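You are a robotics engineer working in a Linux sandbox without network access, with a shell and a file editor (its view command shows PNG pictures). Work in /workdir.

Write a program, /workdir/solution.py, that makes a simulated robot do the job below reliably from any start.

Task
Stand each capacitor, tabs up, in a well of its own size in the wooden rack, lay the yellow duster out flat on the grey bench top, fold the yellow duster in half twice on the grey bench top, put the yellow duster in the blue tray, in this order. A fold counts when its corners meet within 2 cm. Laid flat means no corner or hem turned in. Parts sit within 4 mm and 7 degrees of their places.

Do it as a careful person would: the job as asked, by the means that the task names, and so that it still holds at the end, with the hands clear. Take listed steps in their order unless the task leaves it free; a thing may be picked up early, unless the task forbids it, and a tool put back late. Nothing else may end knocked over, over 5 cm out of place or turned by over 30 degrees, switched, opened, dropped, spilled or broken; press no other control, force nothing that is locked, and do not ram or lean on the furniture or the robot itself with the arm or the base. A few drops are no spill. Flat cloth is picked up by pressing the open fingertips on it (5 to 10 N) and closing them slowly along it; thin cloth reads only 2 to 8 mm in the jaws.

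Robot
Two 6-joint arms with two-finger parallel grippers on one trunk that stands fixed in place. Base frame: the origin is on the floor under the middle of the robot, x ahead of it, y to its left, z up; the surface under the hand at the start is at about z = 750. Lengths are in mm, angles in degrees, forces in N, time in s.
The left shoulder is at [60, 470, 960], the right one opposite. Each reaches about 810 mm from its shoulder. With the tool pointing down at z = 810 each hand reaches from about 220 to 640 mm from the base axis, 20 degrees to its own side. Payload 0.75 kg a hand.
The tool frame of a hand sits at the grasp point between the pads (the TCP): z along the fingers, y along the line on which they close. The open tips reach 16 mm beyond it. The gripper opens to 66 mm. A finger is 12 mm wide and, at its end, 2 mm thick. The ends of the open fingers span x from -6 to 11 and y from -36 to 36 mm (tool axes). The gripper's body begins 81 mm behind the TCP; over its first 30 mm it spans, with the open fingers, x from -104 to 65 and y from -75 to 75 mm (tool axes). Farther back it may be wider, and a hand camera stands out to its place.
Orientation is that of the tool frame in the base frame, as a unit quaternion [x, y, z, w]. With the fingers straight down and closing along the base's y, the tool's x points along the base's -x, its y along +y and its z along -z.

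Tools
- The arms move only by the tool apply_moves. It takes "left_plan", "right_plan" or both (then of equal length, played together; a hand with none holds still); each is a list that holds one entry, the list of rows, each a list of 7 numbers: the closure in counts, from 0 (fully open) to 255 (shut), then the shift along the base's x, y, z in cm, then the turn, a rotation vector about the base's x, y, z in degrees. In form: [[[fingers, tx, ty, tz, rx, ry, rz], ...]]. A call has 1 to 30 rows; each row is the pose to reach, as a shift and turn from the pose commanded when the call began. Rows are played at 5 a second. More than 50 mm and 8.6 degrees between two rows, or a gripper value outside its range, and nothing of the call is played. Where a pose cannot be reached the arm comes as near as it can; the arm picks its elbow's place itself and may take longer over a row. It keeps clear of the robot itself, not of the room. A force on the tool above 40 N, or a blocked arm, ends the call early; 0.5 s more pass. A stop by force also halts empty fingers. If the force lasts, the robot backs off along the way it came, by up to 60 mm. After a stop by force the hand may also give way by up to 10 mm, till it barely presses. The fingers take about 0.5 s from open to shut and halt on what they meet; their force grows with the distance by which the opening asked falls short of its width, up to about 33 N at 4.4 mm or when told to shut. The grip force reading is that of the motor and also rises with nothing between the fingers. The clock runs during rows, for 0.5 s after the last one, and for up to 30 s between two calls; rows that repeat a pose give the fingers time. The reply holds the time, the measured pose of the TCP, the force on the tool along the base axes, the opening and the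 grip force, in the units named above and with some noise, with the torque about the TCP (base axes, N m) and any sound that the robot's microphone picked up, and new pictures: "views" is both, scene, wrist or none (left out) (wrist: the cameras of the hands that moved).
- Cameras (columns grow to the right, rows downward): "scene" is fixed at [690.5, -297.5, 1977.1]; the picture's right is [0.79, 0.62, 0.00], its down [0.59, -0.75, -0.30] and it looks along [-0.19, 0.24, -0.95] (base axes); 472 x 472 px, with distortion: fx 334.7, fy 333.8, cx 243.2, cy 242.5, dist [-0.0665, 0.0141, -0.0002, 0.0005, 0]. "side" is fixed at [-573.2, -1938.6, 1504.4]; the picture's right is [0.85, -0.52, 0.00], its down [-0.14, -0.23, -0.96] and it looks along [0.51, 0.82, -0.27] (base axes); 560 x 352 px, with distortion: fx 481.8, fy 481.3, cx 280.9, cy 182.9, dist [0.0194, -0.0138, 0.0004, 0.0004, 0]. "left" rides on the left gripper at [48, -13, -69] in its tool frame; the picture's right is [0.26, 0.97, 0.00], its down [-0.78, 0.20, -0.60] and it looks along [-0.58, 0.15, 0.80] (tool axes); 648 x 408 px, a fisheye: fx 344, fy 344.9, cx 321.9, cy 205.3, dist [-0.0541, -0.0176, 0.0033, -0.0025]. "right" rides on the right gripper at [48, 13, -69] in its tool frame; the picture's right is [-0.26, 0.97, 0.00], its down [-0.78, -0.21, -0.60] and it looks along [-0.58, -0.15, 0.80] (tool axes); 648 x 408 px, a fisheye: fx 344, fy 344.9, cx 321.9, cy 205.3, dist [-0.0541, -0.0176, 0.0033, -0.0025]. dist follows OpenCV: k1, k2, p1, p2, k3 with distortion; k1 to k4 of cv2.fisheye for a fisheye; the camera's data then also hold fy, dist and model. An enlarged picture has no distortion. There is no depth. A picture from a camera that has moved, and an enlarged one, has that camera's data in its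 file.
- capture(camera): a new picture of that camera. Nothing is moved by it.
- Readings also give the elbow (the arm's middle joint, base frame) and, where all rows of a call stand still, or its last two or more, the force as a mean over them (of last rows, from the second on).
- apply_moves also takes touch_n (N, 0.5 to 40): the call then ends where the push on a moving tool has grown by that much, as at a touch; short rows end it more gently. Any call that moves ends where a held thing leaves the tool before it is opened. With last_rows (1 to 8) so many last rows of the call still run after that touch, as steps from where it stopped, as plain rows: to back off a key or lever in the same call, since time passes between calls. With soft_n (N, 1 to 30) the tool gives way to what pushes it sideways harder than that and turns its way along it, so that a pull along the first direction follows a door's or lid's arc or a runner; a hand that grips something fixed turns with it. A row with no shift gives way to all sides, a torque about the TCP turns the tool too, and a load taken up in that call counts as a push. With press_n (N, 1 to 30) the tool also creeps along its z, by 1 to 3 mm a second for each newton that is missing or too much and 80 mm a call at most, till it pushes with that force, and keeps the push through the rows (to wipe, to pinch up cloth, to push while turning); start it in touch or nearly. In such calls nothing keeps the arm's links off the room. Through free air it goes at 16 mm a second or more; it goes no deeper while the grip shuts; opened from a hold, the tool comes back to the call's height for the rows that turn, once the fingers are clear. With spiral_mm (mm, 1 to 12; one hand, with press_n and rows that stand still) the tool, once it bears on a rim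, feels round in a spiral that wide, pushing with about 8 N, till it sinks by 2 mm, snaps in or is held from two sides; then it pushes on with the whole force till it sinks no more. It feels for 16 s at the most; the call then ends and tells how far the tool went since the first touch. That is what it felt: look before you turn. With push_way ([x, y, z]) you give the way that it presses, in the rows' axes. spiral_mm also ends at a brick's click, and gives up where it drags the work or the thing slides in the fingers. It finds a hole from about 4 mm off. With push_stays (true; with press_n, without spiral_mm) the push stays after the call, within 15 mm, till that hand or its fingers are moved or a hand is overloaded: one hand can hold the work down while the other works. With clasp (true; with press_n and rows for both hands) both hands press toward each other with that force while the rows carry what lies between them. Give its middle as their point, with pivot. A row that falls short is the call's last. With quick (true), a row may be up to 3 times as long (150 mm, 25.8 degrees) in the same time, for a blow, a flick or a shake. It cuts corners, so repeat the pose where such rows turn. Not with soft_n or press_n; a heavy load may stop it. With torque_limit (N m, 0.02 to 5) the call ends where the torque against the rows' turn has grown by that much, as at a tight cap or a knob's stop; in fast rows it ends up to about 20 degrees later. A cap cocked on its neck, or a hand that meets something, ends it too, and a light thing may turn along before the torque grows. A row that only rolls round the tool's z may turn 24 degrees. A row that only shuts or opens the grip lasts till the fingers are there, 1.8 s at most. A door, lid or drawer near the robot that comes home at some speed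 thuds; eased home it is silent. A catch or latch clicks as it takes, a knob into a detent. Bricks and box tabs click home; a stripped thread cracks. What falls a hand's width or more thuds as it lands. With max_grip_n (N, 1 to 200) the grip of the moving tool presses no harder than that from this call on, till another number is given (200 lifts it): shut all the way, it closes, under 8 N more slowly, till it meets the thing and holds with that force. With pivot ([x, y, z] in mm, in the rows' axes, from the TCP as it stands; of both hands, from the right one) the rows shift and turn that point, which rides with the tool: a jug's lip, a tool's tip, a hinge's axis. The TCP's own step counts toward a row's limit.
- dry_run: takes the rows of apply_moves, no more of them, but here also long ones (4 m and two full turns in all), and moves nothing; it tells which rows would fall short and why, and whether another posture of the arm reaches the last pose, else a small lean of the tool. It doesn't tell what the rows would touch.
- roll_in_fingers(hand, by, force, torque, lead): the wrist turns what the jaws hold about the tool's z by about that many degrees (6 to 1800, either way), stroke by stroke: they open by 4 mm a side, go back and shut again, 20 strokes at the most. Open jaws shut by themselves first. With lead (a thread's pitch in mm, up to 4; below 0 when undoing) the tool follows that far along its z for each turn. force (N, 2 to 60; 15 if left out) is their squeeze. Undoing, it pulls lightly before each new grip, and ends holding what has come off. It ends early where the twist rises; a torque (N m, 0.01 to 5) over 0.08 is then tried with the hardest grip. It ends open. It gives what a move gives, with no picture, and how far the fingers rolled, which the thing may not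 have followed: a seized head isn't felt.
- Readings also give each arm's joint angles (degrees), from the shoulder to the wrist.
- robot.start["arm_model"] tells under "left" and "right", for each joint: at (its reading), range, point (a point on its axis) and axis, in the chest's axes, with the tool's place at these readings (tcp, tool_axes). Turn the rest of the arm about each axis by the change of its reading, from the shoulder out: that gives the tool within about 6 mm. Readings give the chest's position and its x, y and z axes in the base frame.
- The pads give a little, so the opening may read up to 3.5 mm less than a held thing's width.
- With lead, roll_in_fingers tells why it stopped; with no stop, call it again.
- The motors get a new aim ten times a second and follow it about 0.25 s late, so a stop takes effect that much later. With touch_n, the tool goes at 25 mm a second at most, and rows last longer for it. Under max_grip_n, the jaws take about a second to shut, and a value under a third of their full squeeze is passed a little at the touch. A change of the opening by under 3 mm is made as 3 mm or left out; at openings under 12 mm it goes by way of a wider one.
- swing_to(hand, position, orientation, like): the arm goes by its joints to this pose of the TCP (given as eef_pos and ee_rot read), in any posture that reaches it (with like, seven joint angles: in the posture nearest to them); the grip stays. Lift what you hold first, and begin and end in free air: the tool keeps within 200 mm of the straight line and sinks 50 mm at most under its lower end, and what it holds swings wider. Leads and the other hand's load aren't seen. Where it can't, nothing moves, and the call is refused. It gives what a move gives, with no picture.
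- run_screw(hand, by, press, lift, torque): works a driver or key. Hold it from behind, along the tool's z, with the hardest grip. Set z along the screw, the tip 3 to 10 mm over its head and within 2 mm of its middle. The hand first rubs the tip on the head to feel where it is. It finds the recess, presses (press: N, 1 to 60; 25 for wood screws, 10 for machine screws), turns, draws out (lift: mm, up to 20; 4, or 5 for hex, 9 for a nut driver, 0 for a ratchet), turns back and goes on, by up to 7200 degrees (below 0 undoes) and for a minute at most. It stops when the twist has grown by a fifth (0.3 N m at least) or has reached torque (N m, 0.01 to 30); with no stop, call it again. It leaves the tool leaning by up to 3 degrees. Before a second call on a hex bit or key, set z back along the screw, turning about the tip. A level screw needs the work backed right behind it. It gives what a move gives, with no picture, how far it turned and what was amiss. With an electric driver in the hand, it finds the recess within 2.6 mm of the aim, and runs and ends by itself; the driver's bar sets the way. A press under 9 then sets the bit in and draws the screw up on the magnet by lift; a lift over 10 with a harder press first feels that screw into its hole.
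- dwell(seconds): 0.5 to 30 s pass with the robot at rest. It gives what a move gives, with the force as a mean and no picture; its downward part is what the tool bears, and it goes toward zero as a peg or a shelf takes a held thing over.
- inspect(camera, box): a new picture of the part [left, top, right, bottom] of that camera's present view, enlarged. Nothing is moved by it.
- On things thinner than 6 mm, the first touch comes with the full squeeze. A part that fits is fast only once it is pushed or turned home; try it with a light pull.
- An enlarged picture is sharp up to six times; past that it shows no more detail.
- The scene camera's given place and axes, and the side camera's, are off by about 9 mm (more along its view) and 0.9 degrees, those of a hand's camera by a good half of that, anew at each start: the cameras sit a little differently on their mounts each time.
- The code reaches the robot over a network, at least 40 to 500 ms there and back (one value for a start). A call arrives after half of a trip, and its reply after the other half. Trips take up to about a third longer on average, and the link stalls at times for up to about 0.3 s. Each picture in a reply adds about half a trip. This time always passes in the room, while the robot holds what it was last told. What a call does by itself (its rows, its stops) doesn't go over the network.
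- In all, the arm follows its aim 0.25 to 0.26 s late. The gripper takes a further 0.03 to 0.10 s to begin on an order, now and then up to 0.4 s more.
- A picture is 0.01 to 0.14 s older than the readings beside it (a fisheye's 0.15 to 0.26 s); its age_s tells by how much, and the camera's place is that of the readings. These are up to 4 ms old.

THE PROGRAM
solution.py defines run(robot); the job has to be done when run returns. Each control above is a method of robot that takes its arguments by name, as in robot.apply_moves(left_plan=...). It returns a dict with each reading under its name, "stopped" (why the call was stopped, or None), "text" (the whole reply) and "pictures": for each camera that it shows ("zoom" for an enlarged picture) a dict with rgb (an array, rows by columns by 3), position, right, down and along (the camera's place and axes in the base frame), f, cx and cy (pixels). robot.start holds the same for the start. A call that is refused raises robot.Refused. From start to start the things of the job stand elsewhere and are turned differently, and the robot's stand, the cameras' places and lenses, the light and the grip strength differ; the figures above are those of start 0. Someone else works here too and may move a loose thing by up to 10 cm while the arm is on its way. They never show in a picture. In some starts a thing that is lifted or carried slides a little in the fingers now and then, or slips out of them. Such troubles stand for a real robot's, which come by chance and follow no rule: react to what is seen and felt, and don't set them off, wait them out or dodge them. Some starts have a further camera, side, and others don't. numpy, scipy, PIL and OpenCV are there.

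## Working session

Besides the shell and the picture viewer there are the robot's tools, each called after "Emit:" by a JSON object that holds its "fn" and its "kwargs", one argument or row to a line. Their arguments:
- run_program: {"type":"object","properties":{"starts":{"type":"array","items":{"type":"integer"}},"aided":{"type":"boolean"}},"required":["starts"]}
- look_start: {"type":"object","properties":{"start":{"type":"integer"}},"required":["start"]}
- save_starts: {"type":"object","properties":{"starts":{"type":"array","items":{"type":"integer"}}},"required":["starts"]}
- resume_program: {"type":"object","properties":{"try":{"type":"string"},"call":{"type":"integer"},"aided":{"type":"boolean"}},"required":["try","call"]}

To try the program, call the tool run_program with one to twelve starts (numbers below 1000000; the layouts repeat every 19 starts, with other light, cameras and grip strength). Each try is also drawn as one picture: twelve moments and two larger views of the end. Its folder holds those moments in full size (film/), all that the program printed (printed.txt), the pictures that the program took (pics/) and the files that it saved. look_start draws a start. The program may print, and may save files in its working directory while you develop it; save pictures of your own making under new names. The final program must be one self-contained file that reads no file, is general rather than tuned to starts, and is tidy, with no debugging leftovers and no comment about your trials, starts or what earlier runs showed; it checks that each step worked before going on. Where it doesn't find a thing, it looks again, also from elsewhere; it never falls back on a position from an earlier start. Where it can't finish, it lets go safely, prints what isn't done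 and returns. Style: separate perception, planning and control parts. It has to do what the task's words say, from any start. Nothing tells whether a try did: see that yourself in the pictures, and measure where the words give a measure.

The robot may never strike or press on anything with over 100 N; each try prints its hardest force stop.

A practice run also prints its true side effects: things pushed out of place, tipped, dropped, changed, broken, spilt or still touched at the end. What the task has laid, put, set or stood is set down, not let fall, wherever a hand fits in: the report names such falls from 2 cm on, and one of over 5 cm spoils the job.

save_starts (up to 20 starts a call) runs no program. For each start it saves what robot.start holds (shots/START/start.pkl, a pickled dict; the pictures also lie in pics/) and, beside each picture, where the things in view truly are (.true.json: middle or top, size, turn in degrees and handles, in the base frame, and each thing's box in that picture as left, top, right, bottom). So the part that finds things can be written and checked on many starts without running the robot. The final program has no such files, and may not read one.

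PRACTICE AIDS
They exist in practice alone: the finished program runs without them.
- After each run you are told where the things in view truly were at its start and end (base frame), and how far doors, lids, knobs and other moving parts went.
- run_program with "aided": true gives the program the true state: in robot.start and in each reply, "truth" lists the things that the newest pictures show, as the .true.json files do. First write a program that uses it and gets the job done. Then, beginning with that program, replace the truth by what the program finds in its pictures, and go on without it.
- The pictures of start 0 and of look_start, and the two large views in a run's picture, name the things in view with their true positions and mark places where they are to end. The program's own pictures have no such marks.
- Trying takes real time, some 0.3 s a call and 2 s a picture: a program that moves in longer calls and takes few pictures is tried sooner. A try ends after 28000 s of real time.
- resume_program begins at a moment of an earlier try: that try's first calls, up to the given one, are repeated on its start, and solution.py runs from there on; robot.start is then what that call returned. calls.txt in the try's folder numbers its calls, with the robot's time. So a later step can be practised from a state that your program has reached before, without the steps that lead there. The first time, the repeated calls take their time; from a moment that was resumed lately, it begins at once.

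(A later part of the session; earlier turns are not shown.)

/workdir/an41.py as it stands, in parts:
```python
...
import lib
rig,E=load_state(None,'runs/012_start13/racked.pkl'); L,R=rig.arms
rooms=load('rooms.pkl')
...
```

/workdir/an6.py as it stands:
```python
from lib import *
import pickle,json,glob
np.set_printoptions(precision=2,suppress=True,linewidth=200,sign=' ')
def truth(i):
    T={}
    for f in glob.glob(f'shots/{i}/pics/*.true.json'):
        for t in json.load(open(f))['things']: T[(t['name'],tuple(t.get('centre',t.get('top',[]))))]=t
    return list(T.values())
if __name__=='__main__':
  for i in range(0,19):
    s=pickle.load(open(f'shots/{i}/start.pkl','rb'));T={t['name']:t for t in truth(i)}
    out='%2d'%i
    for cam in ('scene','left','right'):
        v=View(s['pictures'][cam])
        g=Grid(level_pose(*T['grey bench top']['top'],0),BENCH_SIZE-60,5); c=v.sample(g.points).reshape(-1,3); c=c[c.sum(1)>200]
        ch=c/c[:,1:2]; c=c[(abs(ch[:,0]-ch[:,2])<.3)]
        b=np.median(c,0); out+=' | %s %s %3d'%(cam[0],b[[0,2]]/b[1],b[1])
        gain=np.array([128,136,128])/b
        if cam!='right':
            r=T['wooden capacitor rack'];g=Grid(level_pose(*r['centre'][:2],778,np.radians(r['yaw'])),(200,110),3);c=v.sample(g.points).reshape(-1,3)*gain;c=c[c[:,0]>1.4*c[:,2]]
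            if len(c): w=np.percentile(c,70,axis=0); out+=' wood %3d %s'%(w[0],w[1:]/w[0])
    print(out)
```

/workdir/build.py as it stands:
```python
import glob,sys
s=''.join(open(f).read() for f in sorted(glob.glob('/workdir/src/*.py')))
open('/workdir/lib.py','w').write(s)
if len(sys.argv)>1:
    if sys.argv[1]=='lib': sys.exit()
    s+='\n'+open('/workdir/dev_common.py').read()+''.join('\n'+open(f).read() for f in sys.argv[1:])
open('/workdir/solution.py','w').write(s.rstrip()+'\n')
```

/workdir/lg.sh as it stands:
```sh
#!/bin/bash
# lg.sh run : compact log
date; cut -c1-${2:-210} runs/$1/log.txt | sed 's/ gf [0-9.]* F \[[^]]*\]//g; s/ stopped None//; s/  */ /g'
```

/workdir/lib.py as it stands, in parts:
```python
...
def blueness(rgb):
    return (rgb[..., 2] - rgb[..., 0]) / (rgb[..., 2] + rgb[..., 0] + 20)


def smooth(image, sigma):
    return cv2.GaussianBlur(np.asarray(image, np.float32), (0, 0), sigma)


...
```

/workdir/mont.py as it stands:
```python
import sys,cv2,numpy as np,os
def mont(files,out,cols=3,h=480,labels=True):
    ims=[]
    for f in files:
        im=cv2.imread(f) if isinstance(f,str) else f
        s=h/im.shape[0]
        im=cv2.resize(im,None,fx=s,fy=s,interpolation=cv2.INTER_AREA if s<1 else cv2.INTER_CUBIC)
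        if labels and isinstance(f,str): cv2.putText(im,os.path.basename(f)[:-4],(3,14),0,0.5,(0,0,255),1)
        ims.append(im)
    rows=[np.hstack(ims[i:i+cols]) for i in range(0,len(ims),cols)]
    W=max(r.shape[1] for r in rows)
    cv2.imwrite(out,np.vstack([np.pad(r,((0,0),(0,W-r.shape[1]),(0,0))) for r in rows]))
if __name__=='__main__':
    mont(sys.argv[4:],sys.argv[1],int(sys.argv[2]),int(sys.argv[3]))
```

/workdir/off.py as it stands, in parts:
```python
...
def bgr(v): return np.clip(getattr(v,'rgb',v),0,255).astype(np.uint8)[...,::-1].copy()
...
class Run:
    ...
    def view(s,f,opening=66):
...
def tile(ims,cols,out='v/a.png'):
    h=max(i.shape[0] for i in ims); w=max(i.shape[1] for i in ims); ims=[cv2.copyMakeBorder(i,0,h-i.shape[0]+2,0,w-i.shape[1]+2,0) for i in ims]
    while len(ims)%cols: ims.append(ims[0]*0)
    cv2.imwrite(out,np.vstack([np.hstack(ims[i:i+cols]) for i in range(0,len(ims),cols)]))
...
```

View /workdir/v/a.png

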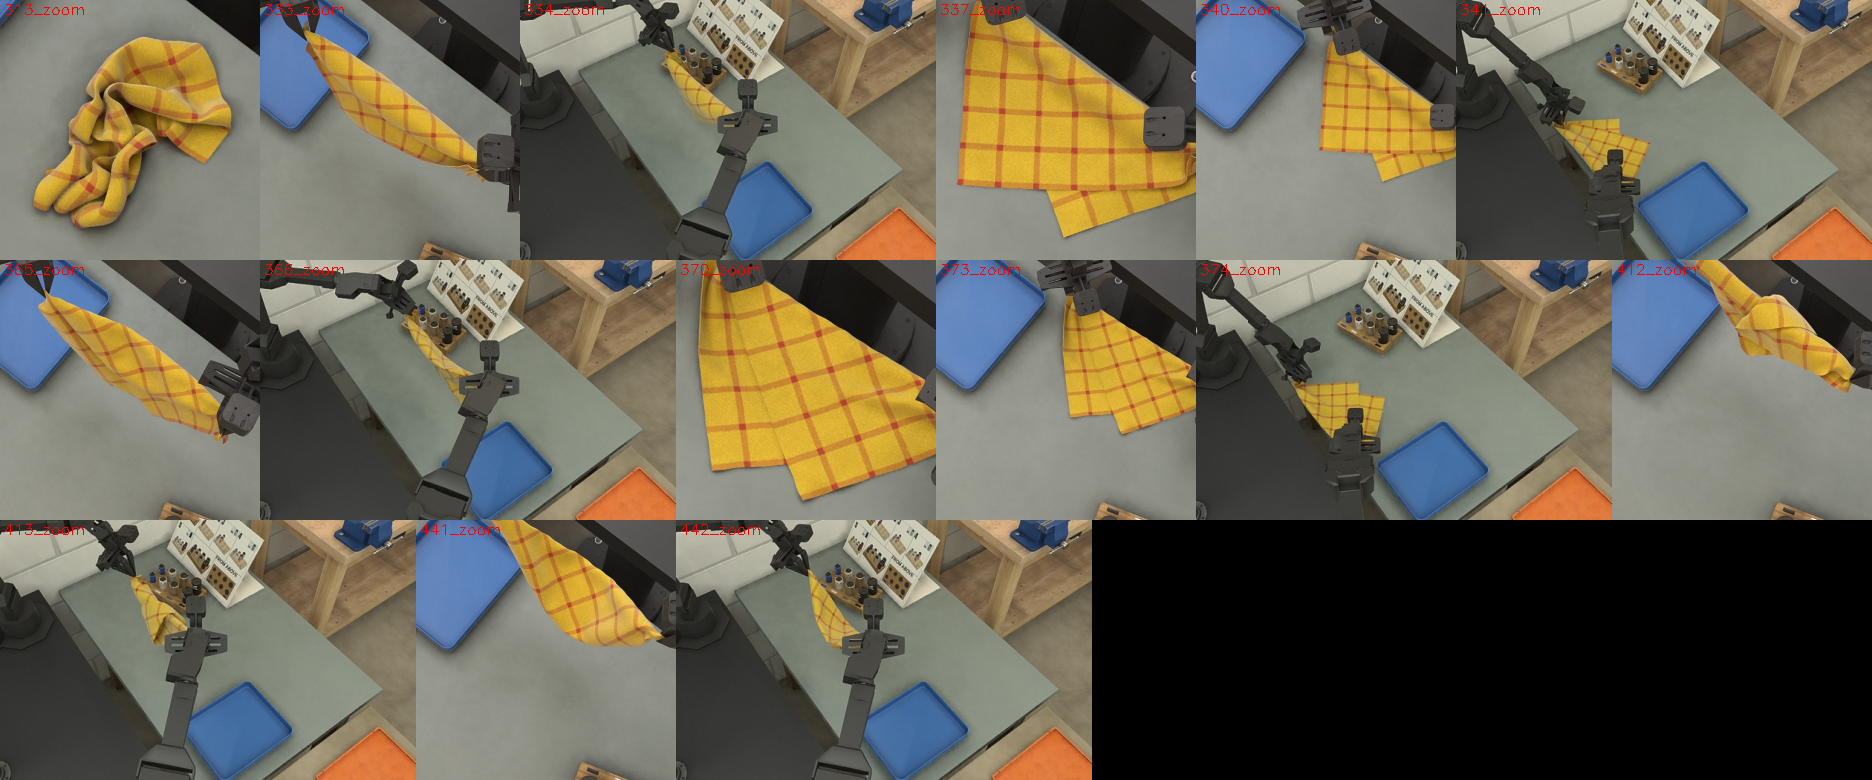

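```bash
cd /workdir && cat off.py; ls runs/065_start13/pics | tr '\n' ' ' | cut -c1-2500; sed -n 1,5p runs/065_start13/calls.txt; grep -n "capture" runs/065_start13/calls.txt | tail -40 | cut -c1-120
```

```text
from lib import *
exec(open('/workdir/dev_common.py').read())
from an6 import truth
from mont import mont
def bgr(v): return np.clip(getattr(v,'rgb',v),0,255).astype(np.uint8)[...,::-1].copy()
def dots(im,v,pts,c=(0,0,255),s=1):
    for p in v.project(pts).reshape(-1,2): cv2.circle(im,(int(round((p[0]+.5)*s*8-4)),int(round((p[1]+.5)*s*8-4))),6,c,-1,cv2.LINE_AA,3)
import json,glob,sys
def pic(f):
    d=json.load(open(f[:-4]+'.json')); d['rgb']=cv2.imread(f)[...,::-1]; return d
class Run:
    def __init__(s,run,state='racked',frm=None):
        s.dir='runs/'+run; s.rig,s.E=load_state(None,f'runs/{frm or run}/{state}.pkl'); s.room=s.E['room']
        s.files=sorted(glob.glob(s.dir+'/pics/*.png'),key=lambda f:int(f.split('/')[-1].split('_')[0]))
        s.calls=[l.split() for l in open(s.dir+'/calls.txt')]
        pc=[int(c[0]) for c in s.calls if c[-1] in('capture','inspect')]
        fs=[f for f in s.files if int(f.split('/')[-1].split('_')[0])>0]
        s.bycall=dict(zip(pc[-len(fs):],fs))
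    def view(s,f,opening=66):
        if isinstance(f,int): f=s.bycall[f]
        v=View(pic(f)); nm=f.split('_')[-1][:-4]; rig=s.rig
        if nm=='side': return v
        if np.linalg.norm(v.position-rig.scene_given[:3,3])<5:
            v.rgb*=GREY/bench_colour(v,rig.scene_colour); v=v.placed(rig.scene_pose@inverse(rig.scene_given)@v.pose); v.hidden=np.zeros(v.rgb.shape[:2],bool); v.side='scene'; return v
        arm=getattr(rig,nm); v.rgb*=GREY/bench_colour(v,arm.bench_colour)
        q=arm.model.chain.direct(v.pose@inverse(arm.model.mount)); tool=arm.model.tool(q); v=v.placed(tool@arm.model.seat); v.tool=tool; v.hidden=hidden_by_fingers(v,tool,opening); v.side=nm
        return v
    def views(s,last,n): return [s.view(c) for c in sorted(c for c in s.bycall if c<=last)[-n:]]

def draw_fp(fp,cs=None,h=420):
    im=bgr(fp.rgb); im[~fp.seen]=(90,0,90)
    for o in fp.outlines: cv2.polylines(im,[fp.grid.cell(o).round().astype(np.int32)],True,(255,0,0),1)
    for c in (fp.corners() if cs is None else cs):
        p=tuple(fp.grid.cell(c.point).round().astype(int).tolist())
        for s in c.sides: cv2.line(im,p,tuple(fp.grid.cell(c.point+30*s).round().astype(int).tolist()),(0,255,0) if c.true else (0,0,255),2)
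    im=np.ascontiguousarray(im.transpose(1,0,2)[::-1,::-1]); k=h/im.shape[0]; H,W=im.shape[:2]; im=cv2.resize(im,None,fx=k,fy=k,interpolation=cv2.INTER_AREA)
    for c in (fp.corners() if cs is None else cs):
        x,y=fp.grid.cell(c.point); cv2.putText(im,'%.2f'%c.likeness,(int((W-y)*k)-15,int((H-x)*k)-5),0,.45,(255,255,255),1,cv2.LINE_AA)
    return im
def tile(ims,cols,out='v/a.png'):
    h=max(i.shape[0] for i in ims); w=max(i.shape[1] for i in ims); ims=[cv2.copyMakeBorder(i,0,h-i.shape[0]+2,0,w-i.shape[1]+2,0) for i in ims]
    while len(ims)%cols: ims.append(ims[0]*0)
    cv2.imwrite(out,np.vstack([np.hstack(ims[i:i+cols]) for i in range(0,len(ims),cols)]))
def scene_view(f,rig):
    v=View(pic(f)); v.rgb*=GREY/bench_colour(v,rig.scene_colour); return v.placed(rig.scene_pose@inverse(rig.scene_given)@v.pose)
310_scene.json 310_scene.png 312_scene.json 312_scene.png 313_zoom.json 313_zoom.png 325_right.json 325_right.png 327_right.json 327_right.png 329_right.json 329_right.png 333_zoom.json 333_zoom.png 334_zoom.json 334_zoom.png 336_scene.json 336_scene.png 337_zoom.json 337_zoom.png 338_left.json 338_left.png 339_right.json 339_right.png 340_zoom.json 340_zoom.png 341_zoom.json 341_zoom.png 345_left.json 345_left.png 357_right.json 357_right.png 359_right.json 359_right.png 361_right.json 361_right.png 365_zoom.json 365_zoom.png 366_zoom.json 366_zoom.png 369_scene.json 369_scene.png 370_zoom.json 370_zoom.png 371_left.json 371_left.png 372_right.json 372_right.png 373_zoom.json 373_zoom.png 374_zoom.json 374_zoom.png 378_left.json 378_left.png 390_right.json 390_right.png 392_right.json 392_right.png 394_right.json 394_right.png 396_right.json 396_right.png 398_right.json 398_right.png 403_right.json 403_right.png 405_right.json 405_right.png 408_right.json 408_right.png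 412_zoom.json 412_zoom.png 413_zoom.json 413_zoom.png 419_left.json 419_left.png 421_left.json 421_left.png 423_left.json 423_left.png 425_left.json 425_left.png 427_left.json 427_left.png 433_left.json 433_left.png 435_left.json 435_left.png 437_left.json 437_left.png 441_zoom.json 441_zoom.png 442_zoom.json 442_zoom.png 448_right.json 448_right.png 451_right.json 451_right.png 453_right.json 453_right.png 455_right.json 455_right.png 457_right.json 457_right.png 
1 0.9 s swing_to
2 1.8 s swing_to
3 5.9 s apply_moves
4 6.0 s capture
5 8.8 s capture
262:262 423.3 s capture
264:264 425.7 s capture
266:266 428.3 s capture
268:268 434.9 s capture
270:270 436.5 s capture
282:282 467.1 s capture
284:284 469.7 s capture
286:286 472.4 s capture
293:293 486.6 s capture
295:295 487.2 s capture
296:296 487.5 s capture
302:302 494.7 s capture
313:313 525.2 s capture
315:315 527.7 s capture
317:317 530.7 s capture
324:324 545.8 s capture
326:326 546.4 s capture
327:327 546.6 s capture
333:333 554.2 s capture
344:344 584.7 s capture
346:346 587.2 s capture
348:348 589.9 s capture
350:350 592.4 s capture
352:352 595.0 s capture
357:357 604.1 s capture
359:359 606.7 s capture
361:361 609.3 s capture
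372:372 629.4 s capture
374:374 632.0 s capture
376:376 634.8 s capture
378:378 637.3 s capture
380:380 641.0 s capture
385:385 649.8 s capture
387:387 652.4 s capture
389:389 656.0 s capture
400:400 677.9 s capture
402:402 680.4 s capture
404:404 683.1 s capture
406:406 685.7 s capture
408:408 688.4 s capture
```

```bash
cd /workdir && cat src/c_perception.py | sed -n 1,110p; cat src/j_survey.py
```

```text
# ======================================================================================================
# Perception: colours, edges, and the fixed things
# ======================================================================================================

GREY = 128.0                                  # pictures are balanced to show the bench at this level
FINGER_LEVEL = 90.0
FINGER_CORNER = np.array([7.0, 33.3, 16.0])   # of an open finger, in the tool frame


def bench_colour(view, former=None):
    """The colour in which this picture shows the bench top, or `former` if it shows too little of it."""
    colours = view.sample(Grid(level_pose(560, 115, BENCH_Z, 0), (600, 960), 6).points).reshape(-1, 3)
    colours = colours[colours.min(1) > 50] if former is None else view.rgb[::4, ::4].reshape(-1, 3)
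    guess = np.array([0.99, 1.0, 0.92]) if former is None else former / former[1]
    colours = colours[(colours[:, 1] > 70) & (colours[:, 1] < 225)]
    for tolerance in ((0.13, 0.06, 0.035) if former is None else (0.035,)):
        alike = colours[np.abs(colours / colours[:, 1:2] - guess).max(1) < tolerance]
        if len(alike) < 300:
            return guess * GREY if former is None else former
        colour = np.median(alike, 0)
        guess = colour / colour[1]
    return colour if former is None else former / former[1] * colour[1]


def ramp(value, low, high):
    return np.clip((value - low) / (high - low), 0, 1)


def shares(rgb):
    """Green and blue as shares of red."""
    return rgb[..., 1] / (rgb[..., 0] + 1), rgb[..., 2] / (rgb[..., 0] + 1)


def bright_wood(rgb):
    green, blue = shares(rgb)
    return ramp(rgb[..., 0], 95, 135) * ramp(-np.abs(blue - 0.53), -0.2, -0.12) * ramp(-np.abs(green - 0.77), -0.14, -0.08)


def bench_grey(rgb):
    level = rgb.mean(-1)
    return ramp(-np.ptp(rgb, axis=-1) / (level + 1), -0.075, -0.04) * ramp(level, 65, 90) * ramp(-level, -190, -165)


def blueness(rgb):
    return (rgb[..., 2] - rgb[..., 0]) / (rgb[..., 2] + rgb[..., 0] + 20)


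def smooth(image, sigma):
    return cv2.GaussianBlur(np.asarray(image, np.float32), (0, 0), sigma)


def softened(misses, scale):
    """Misses whose squares grow only slowly past `scale`, so that stray ones count little."""
    return np.sign(misses) * scale * np.sqrt(np.log1p((misses / scale) ** 2))


def values_at(image, pixels, outside=np.nan):
    where = [pixels[..., 1], pixels[..., 0]]
    if image.ndim == 2:
        return ndimage.map_coordinates(np.asarray(image, np.float32), where, order=1, cval=outside)
    return np.stack([values_at(image[..., i], pixels, outside) for i in range(image.shape[2])], -1)


@dataclass
class Edges:
    """Where a picture shows the edges of a model."""
    pixels: np.ndarray
    normals: np.ndarray
    found: np.ndarray
    before: np.ndarray
    after: np.ndarray

    def misses(self, view, points):
        return np.sum((view.project(points[self.found]) - self.pixels[self.found]) * self.normals[self.found], 1)


def snap_to_edges(view, points, tangents, outwards, reach, step_of, least):
    """Searches `reach` mm across each model edge for the greatest `step_of(inner colour, outer colour)`."""
    pixels = view.project(points)
    along = unit(view.project(points + 0.3 * tangents) - pixels)
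    normals = np.stack([along[:, 1], -along[:, 0]], 1)
    normals *= np.sign(np.sum(normals * (view.project(points + 0.3 * outwards) - pixels), 1))[:, None]
    span = max(2.0, reach * view.focal[0] / np.median(np.linalg.norm(points - view.position, axis=1)))
    offsets = np.arange(-span - 1, span + 1.01, 0.25)
    profiles = values_at(smooth(view.rgb, 0.6), pixels[:, None] + offsets[:, None] * normals[:, None])
    inside = ~np.isnan(profiles).any((1, 2))
    profiles = np.nan_to_num(profiles)
    steps = step_of(profiles[:, :-8], profiles[:, 8:])
    best, rows = steps.argmax(1), np.arange(len(points))
    found = inside & (best > 0) & (best < steps.shape[1] - 1) & (steps[rows, best] > least)
    best = np.clip(best, 1, steps.shape[1] - 2)
    low, top, high = (steps[rows, best + i] for i in (-1, 0, 1))
    offset = offsets[best + 4] + 0.25 * np.clip(0.5 * (low - high) / (low - 2 * top + high - 1e-9), -1, 1)
    return Edges(pixels + offset[:, None] * normals, normals, found, profiles[rows, best], profiles[rows, best + 8])


def circle(radius, count):
    """Points, tangents and outward directions."""
    outwards = heading(np.arange(count) * 2 * np.pi / count)
    return radius * outwards, np.cross(UP, outwards), outwards


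def outline(corners, spacing, trim):
    """Points, tangents and outward directions along the sides of an anticlockwise polygon."""
    points, tangents = [], []
    for first, second in zip(corners, np.roll(corners, -1, 0)):
        lengths = np.arange(trim, np.linalg.norm(second - first) - trim, spacing)
        points.append(first + lengths[:, None] * unit(second - first))
        tangents.append(np.tile(unit(second - first), (len(lengths), 1)))


# ======================================================================================================
# The job: looking round
# ======================================================================================================

def hidden_by_arms(rig, view):
    return np.any([view.covered_by(solid) for arm in rig.arms for solid in arm_solids(arm.model, arm.joints)], 0)


def hand_view(rig, arm):
    """A picture from a hand's camera and the mask of what its fingers hide."""
    view = rig.look(arm)
    return view, hidden_by_fingers(view, arm.pose, arm.opening)


def rack_points(rack, margin=15.0):
    return carry(rack, box_corners(RACK_SIZE + 2 * margin))


def find_furniture(rig, room):
    scene = rig.overview()
    room.bench = find_bench(scene)
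    room.card = find_card(scene, room.bench)
    room.tray = find_tray(scene, level_pose(500, 0, BENCH_Z + TRAY_SIZE[2], 0), 400, 88)


def hidden_by_capacitors(room, view):
    return np.any([view.covered_by(each.hull(1.5)) for each in room.capacitors] + [np.zeros(view.rgb.shape[:2], bool)], 0)


def rack_from_above(rig, room):
    """Finds the rack with the scene camera; gives that camera's shot of it."""
    view = rig.overview()
    rough = search_rack(view, level_pose(520, 200, RACK_TOP_Z, -np.pi / 2), 320, 88, hidden_by_arms(rig, view))
    view = rig.overview(rack_points(rough, 25))
    hidden = hidden_by_arms(rig, view)
    room.place_rack(search_rack(view, rough, 12, 4, hidden))
    hidden |= hidden_by_capacitors(room, view)
    level, free = (fit_rack(view, room.rack, level, hidden) for level in (True, False))
    if level is None or free is None or not free.sure:
        raise Trouble('the scene camera does not show the rack')
    room.place_rack(level.pose)
    return RackShot.of(None, None, inverse(rig.scene_pose) @ free.pose, free.information)


def photograph_rack(rig, room, arm, ways):
    """Takes one hand round the rack; gives its shots of the rack, and each whole picture with the joints behind it."""
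    shots, pictures = [], []
    for pose in survey_poses(room, arm.model, ways):
        rig.go(arm, pose)
        view, hidden = hand_view(rig, arm)
        pictures.append((view, arm.joints))
        rough = aim_at_rack(view, room.rack, hidden)
        if np.linalg.norm(view.position - rough[:3, 3]) > 350:
            view = rig.look(arm, rack_points(rough))
        for _ in range(2):
            sighting = fit_rack(view, rough, level=False, hidden=hidden_by_fingers(view, arm.pose, arm.opening))
            if sighting is not None and sighting.support > 150 and sighting.share > 0.65:
                shots.append(RackShot.of(arm.model, arm.joints, inverse(arm.pose @ arm.model.seat) @ sighting.pose, sighting.information))
                break
            rough = rough if sighting is None else sighting.pose
    return shots, pictures


def calibrate_on_rack(rig, room):
    """Calibrates both arms and the scene camera, in stages; gives the left hand's views."""
    rig.move({arm: [resting_pose(arm.side)] for arm in rig.arms})
    find_furniture(rig, room)
    shots, pictures, fingers = [rack_from_above(rig, room)], {arm: [] for arm in rig.arms}, {}
    for side, ways in SURVEY_STAGES:
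        arm = getattr(rig, side)
        if arm is rig.right:
            rig.go(rig.left, lifted(rig.left.pose, max(0.0, 960 - rig.left.position[2])), resting_pose('left'))
        new_shots, new_pictures = photograph_rack(rig, room, arm, ways)
        if len(new_shots) < len(ways) / 2:
            raise Trouble(f'the {side} hand does not see the rack')
        shots, pictures[arm] = shots + new_shots, pictures[arm] + new_pictures
        views = [view.placed(arm.model.mount) for view, _ in pictures[arm]]
        fingers[arm.model] = (views[0], find_fingertips(views))
        rig.scene_pose, room.rack, trusted = calibrate(shots, fingers, rig.scene_given, room.rack)
        if not trusted[0] or trusted.mean() < 0.75:
            raise Trouble('the cameras do not agree on the rack')
        if ways is SURVEY_STAGES[0][1]:
            find_furniture(rig, room)
    rig.go(rig.right, resting_pose('right'))
    rack = room.rack
    rack_from_above(rig, room)
    if separation(rack, room.rack)[0] > 3:
        raise Trouble('the rack has been moved')
    find_furniture(rig, room)
    model = rig.left.model
    return [view.placed(model.tool(joints) @ model.seat) for view, joints in pictures[rig.left]]


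def survey(rig):
    """Finds the fixed things and calibrates the robot; gives the room and the left hand's views of it."""
    room = Room()
    for _ in range(3):
        try:
            return room, calibrate_on_rack(rig, room)
        except Trouble as trouble:
            print(f'Looking round again: {trouble}.')
    raise Trouble('the robot could not be calibrated on the rack')
```

```bash
cd /workdir && python3 build.py lib && cat > an44.py <<'E'
from off import *
r=Run('065_start13','racked','012_start13')
fs=['390','392','394','398','419','421','425','427','448','451','455','457']
ims=[]
for f in fs:
    p=glob.glob(f'runs/065_start13/pics/{f}_*.png')[0]; v=r.view(p); im=bgr(v)
    m=(blueness(smooth(v.rgb,0.8))<-0.33)
    cs=cv2.findContours(m.astype(np.uint8),cv2.RETR_LIST,cv2.CHAIN_APPROX_NONE)[0]; cv2.drawContours(im,cs,-1,(255,0,255),1)
    cv2.putText(im,f,(5,20),0,.7,(0,0,255),2)
    ims.append(cv2.resize(im,None,fx=.72,fy=.72,interpolation=cv2.INTER_AREA))
tile(ims,4)
E
python3 an44.py
```

```text
(no output)
```

View /workdir/v/a.png

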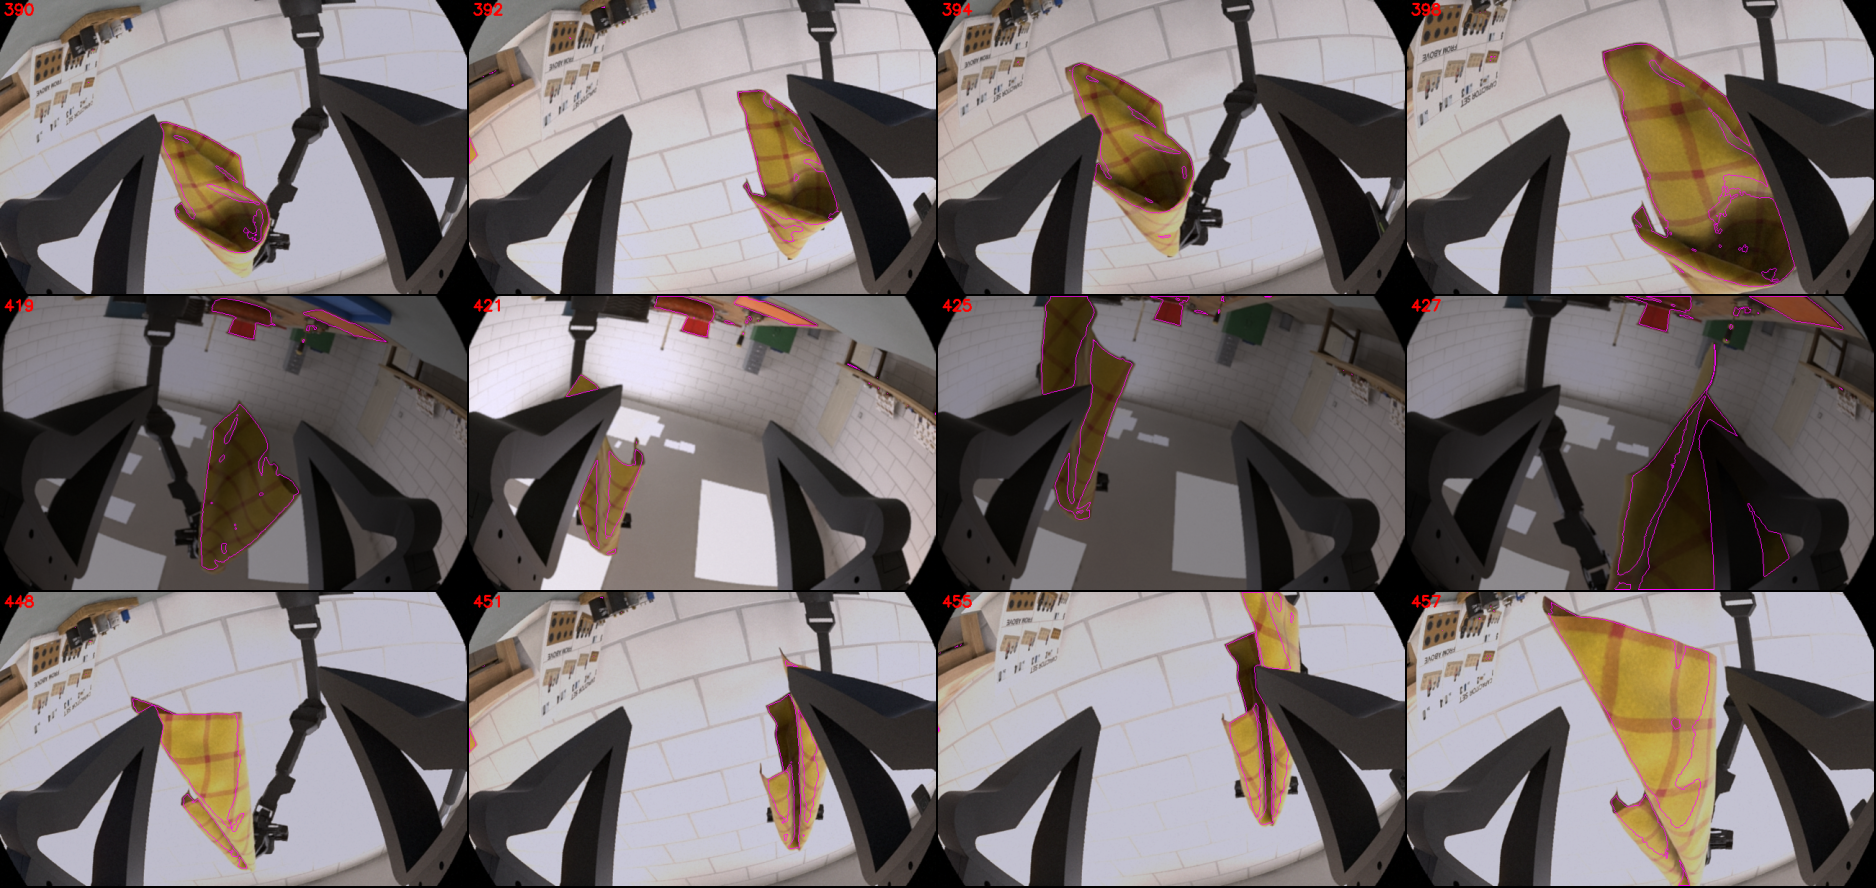

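```bash
cd /workdir && cat dev_k12.py dev_k17.py dev_k18.py dev_k22.py dev_k23.py | cut -c1-260
```

```text
def gpinch(spec,opening=60,force=9,look=False,lift=12):
    arms=list(spec)
    for a in spec: a.closure=closure_for(opening)
    at=lambda h:{a:low(s[0],751.5+h,*s[1:]) for a,s in spec.items()}
    rig.move(ls(at(45))); rig.move(ls(at(3)),speed=80)
    rig.press({a:[p]*3 for a,p in at(0).items()},force); note('pressed')
    for k in range(3):
        rig.press({a:[p] for a,p in at(0).items()},force,[0]); note('closed')
        if not SPY.last['stopped']: break
    if look: [zoom(a) for a in spec]
    for f in (2,-1): rig.press({a:[p]*3 for a,p in at(0).items()},f); note('eased %s'%f)
    try: rig.move(ls(at(lift)),speed=20,free=False)
    except Trouble as e: print(e)
    note('lifted')
def run(robot):
    begin(robot,'033_start13/folded')
    y=21
    gpinch({L:((457,y),-4,3),R:((297,y),0,22)},look=True); corners('LR')
    if min(L.opening,R.opening)<1 or not 2.8<L.opening<6: return
    fold2()
def show(tag,**k):
    c=corners(tag,**k); print('    spread',round(max(np.linalg.norm(a-b) for a in c for b in c))); return c
def spinch2(spec,opening=44,force=7,rows=5,lift=12):
    """spec: arm->(start xy,end xy,yaw,lean)"""
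    for a in spec: a.closure=closure_for(opening)
    at=lambda h,t:{a:low(np.asarray(s[0])[:2]*(1-t)+t*np.asarray(s[1])[:2],751.5+h,*s[2:]) for a,s in spec.items()}
    rig.move(ls(at(45,0))); rig.move(ls(at(3,0)),speed=80)
    rig.press({a:[p]*3 for a,p in at(0,0).items()},force); note('pressed')
    ts=list(np.linspace(0,1,rows+1)[1:])+[1,1]; os_=[opening]+list(np.linspace(opening,12,rows+1)[1:])+[0]
    rig.press({a:[at(0,t)[a] for t in ts] for a in spec},force,os_); note('closed')
    if SPY.last['stopped']: rig.press(ls(at(0,1)),force,[0]); note('closed')
    for f in (2,-1): rig.press({a:[p]*3 for a,p in at(0,1).items()},f)
    rig.move(ls(at(lift,1)),speed=40,free=False); note('lifted')
def unpinch(spec,opening=44,force=4,rows=5,extra=0.5):
    at=lambda h,t:{a:low(np.asarray(s[0])[:2]*(1-t)+t*np.asarray(s[1])[:2],751.5+h,*s[2:]) for a,s in spec.items()}
    rig.move(ls(at(3,0)),speed=60,free=False)
    rig.press({a:[p]*3 for a,p in at(0,0).items()},force); note('pressed')
    ts=list(np.linspace(0,1+extra,rows+2)[1:])+[1+extra]*2; os_=list(np.linspace(8,opening,rows+1)[1:])+[opening]*3
    rig.press({a:[at(0,t)[a] for t in ts] for a in spec},force,os_); note('opened')
    rig.press({a:[a.pose]*2 for a in spec},0)
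    rig.move({a:[lifted(a.pose,40)] for a in spec},free=False)
def fold1(c):
    r0,l0=near_pair(c); r1,l1=far_pair(c)
    mr,ml=(r0+r1)/2,(l0+l1)/2; e=unit(at_height(ml-mr,0)); n=np.cross(e,UP); yaw=np.degrees(bearing(e))
    a,b=mr+13*e+3*n,ml-13*e+3*n
    gpinch({R:(a,yaw,12),L:(b,yaw-180,12)},opening=50,force=7)
    w=np.linalg.norm(tipof(L)-tipof(R)); print('w',w)
    both([(490,945,90,25,3)],w,y0=25,speed=110); corners('up')
    both([(470,918,90,25,3),(430,885,90,25,3),(335,800,90,20,3),(303,768,90,15,2),(295,762,90,15,2)],w,y0=25,speed=110); note('down')
    rig.grip({L:30,R:30},rows=1); away()
    return corners('folded',centre=(380,30),rad=190)

def stretch(pl,pr,amount,force=2,opening=40,drag=0):
    d=unit(np.array(pl[0],float)-pr[0])*amount/2; g=np.array([drag,0.])
    at=lambda h,s=0:{L:low(np.array(pl[0])+s*(d+g),751.5+h,*pl[1:]),R:low(np.array(pr[0])+s*(g-d),751.5+h,*pr[1:])}
    L.closure=R.closure=closure_for(opening); rig.move(ls(at(40))); rig.move(ls(at(3)),speed=80); rig.press({a:[p]*3 for a,p in at(0).items()},force); p0=[tipof(a) for a in(L,R)]
    rig.press({a:[at(0,s)[a] for s in list(np.linspace(0,1,7)[1:])+[1,1]] for a in(L,R)},force); note('stretched'); print('   moved',[(tipof(a)-p).round(1) for a,p in zip((L,R),p0)])
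    rig.move({a:[lifted(a.pose,40)] for a in(L,R)},free=False)
def run(robot):
    begin(robot,'023_start13/flat')
    stretch(((625,135),-25,28),((628,-92),30,28),45); stretch(((340,125),-5,10),((340,-85),5,10),0,drag=-48)
    c=quiet(); r,l=far_pair(c); print(c.round()); e=unit(at_height(l-r,0)); n=np.cross(e,UP); yaw=np.degrees(bearing(n))
    side,op,depth=10,44,13
    spinch2({R:(r+e*(side+op/2)-n*depth,r+e*(side+op)-n*depth,12,35),L:(l-e*(side+op/2)-n*depth,l-e*(side+op)-n*depth,-12,35)},op)
    w=np.linalg.norm(tipof(L)-tipof(R)); print('w',w); y0=22
    both([(560,880,12,45,2),(420,1060,12,60,3),(272,1150,12,70,3)],w,y0=y0); note('hang'); print(quiet().round())
    both([(290,1110,12,70,3),(370,1050,12,70,3),(590,1030,12,70,3)],w,y0=y0,speed=200); corners('stroke')
    both([(560,1100,12,72,3),(500,1150,12,72,3),(272,1150,12,70,3)],w,y0=y0,speed=200); print(quiet().round()); save('hang')
    both([(282,1118,12,70,3),(312,1080,12,70,3),(440,945,12,60,3),(565,805,12,42,3),(597,768,12,36,2),(606,760,12,35,2)],w,y0=y0,speed=130); note('down')
    corners('down')
    unpinch({a:((603,y0+s*w/2),(607,y0+s*(w+op)/2),-s*12,35) for a,s in((L,1),(R,-1))},op)
    print(quiet().round())
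    stretch(((590,140),-25,28),((590,-96),30,28),25,drag=45); away(); c=corners('dragged'); save('dragged')
    c=fold1(c); save('folded')
    y=c[:,1].mean(); x=c[:,0].min()
    gpinch({L:((min(x-14,457),y),-4,3),R:((297,y),0,22)}); corners('LR')
    if min(L.opening,R.opening)<1: return
    fold2(); show('end',centre=(380,30),rad=150)
def fold1_away(c):
    r0,l0=near_pair(c); r1,l1=far_pair(c)
    mr,ml=(r0+r1)/2,(l0+l1)/2; e=unit(at_height(ml-mr,0)); n=np.cross(e,UP); yaw=np.degrees(bearing(e))
    a,b=mr+13*e,ml-13*e
    gpinch({R:(a,yaw,12),L:(b,yaw-180,12)},opening=50,force=7)
    w=np.linalg.norm(tipof(L)-tipof(R)); print('w',w)
    both([(450,860,90,20,2),(400,950,90,25,3),(272,955,90,25,3)],w,y0=25,speed=110); corners('up')
    both([(274,945,90,25,3),(292,918,90,25,3),(330,885,90,25,3),(423,800,90,20,3),(455,768,90,15,2),(463,762,90,15,2)],w,y0=25,speed=110)
    rig.grip({L:30,R:30},rows=1); away()
    return corners('folded',centre=(380,30),rad=190)
def lay2(y0,s,xr,xl):
    def row(y,z):
        t=np.clip((60-y)/100,0,1)
        return (((xr,y,z),10*(1-t),25-3*t,20-10*t if y<120 else 20),((xl,y,z),0,2,-12*t))
    two([row(y0,910)],speed=110); c=quiet(); print('  hang',(c-(0,y0,750)).round().tolist()); rig.look(L)
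    two([row(y0+s*d,z) for d,z in((15,878),(50,845),(105,795),(135,770),(143,765))],speed=100)
    c=quiet(); print('  laid',s,c.round().tolist(),'spread',round(max(np.linalg.norm(a-b) for a in c for b in c)))
    return row
def run(robot):
    begin(robot,'053_start13/dragged')
    c=fold1_away(quiet()); save('folded')
    y=c[:,1].mean(); x=c[:,0].max()
    gpinch({L:((460,y),-4,3),R:((x+14,y),0,22)}); corners('LR')
    if min(L.opening,R.opening)<1: return
    xr,xl=tipof(R)[0]-2,tipof(L)[0]
    two([(((xr,30,905),10,22,10),((xl,30,905),-10,5,-5))],speed=110)
    row=lay2(135,-1,xr,xl); two([row(60,850),row(100,910)],speed=100)
    row=lay2(-5,1,xr,xl)
    rig.grip({L:30,R:30},rows=1); away(); show('end',centre=(380,60),rad=150)
def pair(base,mid,y,z,roll=0,dx=0,dl=(0,0,0),dr=(0,0,0),gap=0):
    T=make_pose((mid[0]+dx,y,z),turn((np.radians(roll),0,0)))@make_pose(-mid)
    out={}
    for a,d,s in((L,dl,1),(R,dr,-1)):
        p=T@base[a]; tip=carry(p,TIP)+(s*gap/2,0,0); ax=turn(np.radians(d))@p[:3,:3]; out[a]=make_pose(tip-ax@TIP,ax)
    return out
def go2(ps,speed=110): rig.move({a:[p[a] for p in ps] for a in(L,R)},speed=speed,free=False)
def hs(tag):
    c=quiet(); t=tipof(L); d=(c-t)[[0,3,2,1]]; print(tag,'y',d[:,1].round(),'x',d[:,0].round(),'z',d[:,2].round(),'spread',round(max(np.linalg.norm(a-b) for a in c for b in c)),L.opening,R.opening)
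def run(robot):
    begin(robot,'053_start13/folded')
    gpinch({L:((455,24),0,3),R:((297,24),0,22)}); state('LR')
    if min(L.opening,R.opening)<1: return
    base={a:a.pose for a in(L,R)}; mid=(tipof(L)+tipof(R))/2
    P_=lambda *a,**k:pair(base,mid,*a,**k)
    go2([P_(35,830),P_(60,915)]); hs('rigid')
    SPY.inspect(camera='side',box=[220,130,380,290]); rig.look(L); rig.look(R)
    for k in (dict(gap=3),dict(gap=-4),dict(dl=(0,8,0)),dict(dl=(0,-8,0)),dict(dr=(0,-8,0)),dict(dl=(0,0,10)),dict(dl=(0,0,-10)),dict(dl=(-15,0,0)),dict(dr=(15,0,0)),{}):
        try: go2([P_(65,915,**k)]); rig._call('dwell',seconds=0.7); hs(str(k))
        except Trouble as e: print(k,e)
def squeeze(a,mid,yaw,lean,op=30,force=7):
    at=lambda h:low(mid,751.5+h,yaw,lean)
    a.closure=closure_for(op); rig.go(a,at(30)); rig.go(a,at(4),speed=80); rig.press({a:[at(0)]*3},force)
    rig.press({a:[at(0)]*2},force,[0,0]); o=a.opening; rig.press({a:[at(0)]*2},force,[op,op]); rig.go(a,at(30),free=False); print('squeezed',o)
def run(robot):
    begin(robot,'053_start13/folded')
    i=ticket(); print('variant',i)
    if i==1:
        fp=fp_now(); p=fp.points
        for y in (-10,58,24):
            x=p[np.abs(p[:,1]-y)<8][:,0].min(); print(x); squeeze(R,(x+11,y),90,10)
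        rig.go(R,low((297,0),820,45,15)); state('sq'); rig.look(R)
    gpinch({L:((457,24),-4,3),R:((297,24),0,22)}); state('LR')
    if min(L.opening,R.opening)<1: return
    base={a:a.pose for a in(L,R)}; mid=(tipof(L)+tipof(R))/2
    P_=lambda y,z,l,r:pair(base,mid,y,z,dl=(l,0,0),dr=(r,0,0))
    go2([P_(28,830,-8,0),P_(20,915,-15,-5)]); hs('hang')
    go2([P_(0,905,-70,-22)]); rig._call('dwell',seconds=0.7); hs('tilted'); SPY.inspect(camera='side',box=[220,130,380,290])
    go2([P_(15,875,-70,-18),P_(55,840,-70,-5)],speed=100); hs('early')
    go2([P_(108,800,-55,8),P_(142,774,-35,14),P_(150,767,-30,14)],speed=100); hs('laid')
    rig.grip({L:30,R:30},rows=1); away(); show('end',centre=(380,70),rad=150)
```

```bash
cd /workdir && ls runs | tail -22 | tr '\n' ' '; for r in 054 060 061 062; do echo == $r; ./lg.sh ${r}_start13 200 | tail -n +2 | tail -32; done 2>&1 | cut -c1-200
```

```text
044_start13 045_start13 046_start13 047_start13 048_start13 049_start13 050_start13 051_start13 052_start13 053_start13 054_start13 055_start13 056_start13 057_start13 058_start13 059_start13 060_start13 061_start13 062_start13 063_start13 064_start13 065_start13 == 054
 pressed t 683.9 l op 50.2 tip [ 464.9 151.1 753.5] r op 49.7 tip [ 459.4 -108.9 752.1]
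 closed t 689.6 l op 4.6 tip [ 464.4 151.7 753.5] r op 5.9 tip [ 459.4 -109.1 752. ]
 eased 2 t 691.4 l op 2.4 tip [ 464.4 151.6 753.7] r op 2.4 tip [ 459.3 -108.7 752.3]
 eased -1 t 692.7 l op 2.4 tip [ 464.6 149.8 755. ] r op 2.4 tip [ 460.9 -106.2 754.9]
 lifted t 694.8 l op 2.4 tip [ 465.5 150.9 766. ] r op 2.4 tip [ 459.1 -106.2 763. ]
w 257.1898117764669
up call 416 t 699.1 corners [[275, -126, 784], [268, 162, 776], [266, 166, 772], [243, -119, 782]] open 0.06 top 972.0 L [ 272. 155. 955.] 2.4 R [ 272. -105. 954.] 2.4
folded call 420 t 709.0 corners [[300, -132, 753], [293, 166, 751], [279, 168, 752], [286, -126, 762]] open 0.5 top 767.0 L [ 259. 499. 1024.] 30.5 R [ 278. -442. 1003.] 30.2
STATE folded call 420 t 709.0 real 66
== 060
 pressed t 716.6 l op 59.7 tip [ 457. 24.9 753.5] r op 59.9 tip [ 297.3 25.8 752.9]
 closed t 722.3 l op 6.2 tip [ 454.8 23.9 753.5] r op 8.1 tip [ 297.4 23.5 752.8]
 eased 2 t 723.6 l op 5.4 tip [ 455.1 23.8 753.6] r op 6.8 tip [ 299.1 24.6 753.8]
 eased -1 t 725.4 l op 2.7 tip [ 458.9 20.3 760.5] r op 4.1 tip [ 303. 25.7 756.5]
 lifted t 727.2 l op 2.7 tip [ 457.7 21. 770.4] r op 3.8 tip [ 301.7 24.4 763.7]
LR [[472, -107, 751], [481, 147, 753], [479, 147, 751], [467, -109, 751]] spread 256 2.7 3.8 None
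rigid y [-23. -13. 14. 14.] x [ 29. 22. 24. 26.] z [-124. -131. -130. -125.] spread 38 2.7 3.8
{'gap': 3} y [-29. -18. 15. 15.] x [ 26. 19. 22. 25.] z [-125. -132. -131. -126.] spread 45 2.7 3.8
{'gap': -4} y [-29. -17. 17. 16.] x [ 28. 21. 23. 26.] z [-125. -131. -130. -126.] spread 47 2.7 3.8
{'dl': (0, 8, 0)} the left arm does not reach [ 461. 63. 934.]
{'dl': (0, -8, 0)} y [-27. -17. 15. 15.] x [ 28. 21. 25. 26.] z [-125. -133. -131. -126.] spread 43 2.7 3.8
{'dr': (0, -8, 0)} y [-27. -17. 15. 15.] x [ 27. 20. 24. 25.] z [-125. -133. -131. -126.] spread 43 2.7 3.8
{'dl': (0, 0, 10)} y [-24. -14. 17. 19.] x [ 30. 21. 23. 25.] z [-125. -131. -130. -124.] spread 43 2.7 3.8
{'dl': (0, 0, -10)} y [-31. -17. 13. 13.] x [ 27. 20. 25. 28.] z [-124. -131. -130. -126.] spread 44 2.7 3.8
{'dl': (-15, 0, 0)} y [-37. -25. 9. 10.] x [ 26. 19. 20. 22.] z [-121. -129. -132. -129.] spread 48 2.7 3.8
{'dr': (15, 0, 0)} y [-25. -15. 15. 15.] x [ 27. 18. 22. 24.] z [-125. -132. -130. -126.] spread 41 2.7 3.8
{} y [-26. -16. 16. 16.] x [ 28. 19. 24. 27.] z [-125. -132. -131. -126.] spread 43 2.7 3.8
== 061
variant 0
 pressed t 716.6 l op 59.9 tip [ 459.2 26.1 753.7] r op 59.9 tip [ 297.5 25.8 752.9]
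 closed t 722.3 l op 8.4 tip [ 457.6 23.5 753.5] r op 8.4 tip [ 298.1 23.4 753. ]
 eased 2 t 723.6 l op 7.3 tip [ 458. 22.8 753.7] r op 7.0 tip [ 301.1 24.4 754.4]
 eased -1 t 725.4 l op 2.4 tip [ 461.7 19.6 761.2] r op 3.8 tip [ 304.9 26.3 758.6]
 lifted t 727.1 l op 2.4 tip [ 459.7 20.7 766.4] r op 3.8 tip [ 301.8 23.4 763. ]
LR [[469, -109, 751], [486, 119, 752], [480, 146, 752], [463, -111, 751]] spread 258 2.4 3.8 None
hang y [-34. -23. 6. 9.] x [ 26. 11. 17. 24.] z [-118. -132. -134. -111.] spread 44 2.4 3.8
tilted y [-48. -32. 0. -5.] x [ 30. 16. 19. 22.] z [-101. -122. -129. -110.] spread 57 2.4 3.8
early y [-73. -72. -37. -18.] x [ 26. 6. 13. 14.] z [-86. -86. -86. -86.] spread 56 2.4 3.8
laid y [-131. -137. -131. -110.] x [ 9. -3. 2. 9.] z [-11. -15. -15. -15.] spread 30 2.4 3.8
end call 440 t 747.4 corners [[467, 18, 759], [468, 37, 751], [460, 17, 751], [456, 12, 751]] open 0.27 top 776.0 L [ 260. 499. 1024.] 30.2 R [ 278. -441. 1003.] 29.7
 spread 28
== 062
variant 1
280.0
squeezed 2.2
279.0
squeezed 2.2
279.0
squeezed 5.1
sq [[461, -122, 752], [455, 167, 753], [454, 168, 751], [456, -126, 751]] spread 294 30.0 30.0 None
 pressed t 759.4 l op 59.7 tip [ 456.8 22.2 753.4] r op 59.7 tip [ 297.6 22.6 752.9]
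 closed t 765.0 l op 4.6 tip [ 454.7 19.5 753.7] r op 6.5 tip [ 297. 22. 752.9]
 eased 2 t 766.9 l op 1.6 tip [ 455.3 19.1 753.6] r op 1.9 tip [ 298.4 22.4 753.1]
 eased -1 t 768.1 l op 1.4 tip [ 460.9 19.2 760.5] r op 1.9 tip [ 301.9 25.8 758. ]
 lifted t 769.8 l op 1.4 tip [ 460.2 24.9 762.8] r op 1.9 tip [ 301.7 25. 766.5]
LR [[463, -103, 752], [458, 147, 754], [461, 150, 751], [453, -111, 751]] spread 261 1.4 1.9 None
hang y [ -1. -68. 77. 9.] x [ -16. -106. -106. -16.] z [-135. -160. -160. -129.] spread 145 1.4 1.9
tilted y [ -5. -47. 100. 3.] x [ -11. -113. -119. -15.] z [-133. -149. -150. -131.] spread 152 1.1 1.9
early y [ -60. -104. 69. -44.] x [ -11. -114. -130. -23.] z [-85. -85. -83. -85.] spread 176 1.1 1.9
laid y [-129. -193. -5. -121.] x [ -13. -129. -124. -29.] z [-13. -9. -13. -13.] spread 188 1.1 1.9
end call 465 t 790.1 corners [[446, 17, 751], [431, 27, 751], [335, 144, 751], [331, -44, 755]] open 0.31 top 789.0 L [ 257. 500. 1023.] 30.2 R [ 278. -441. 1005.] 30.0
 spread 188
```

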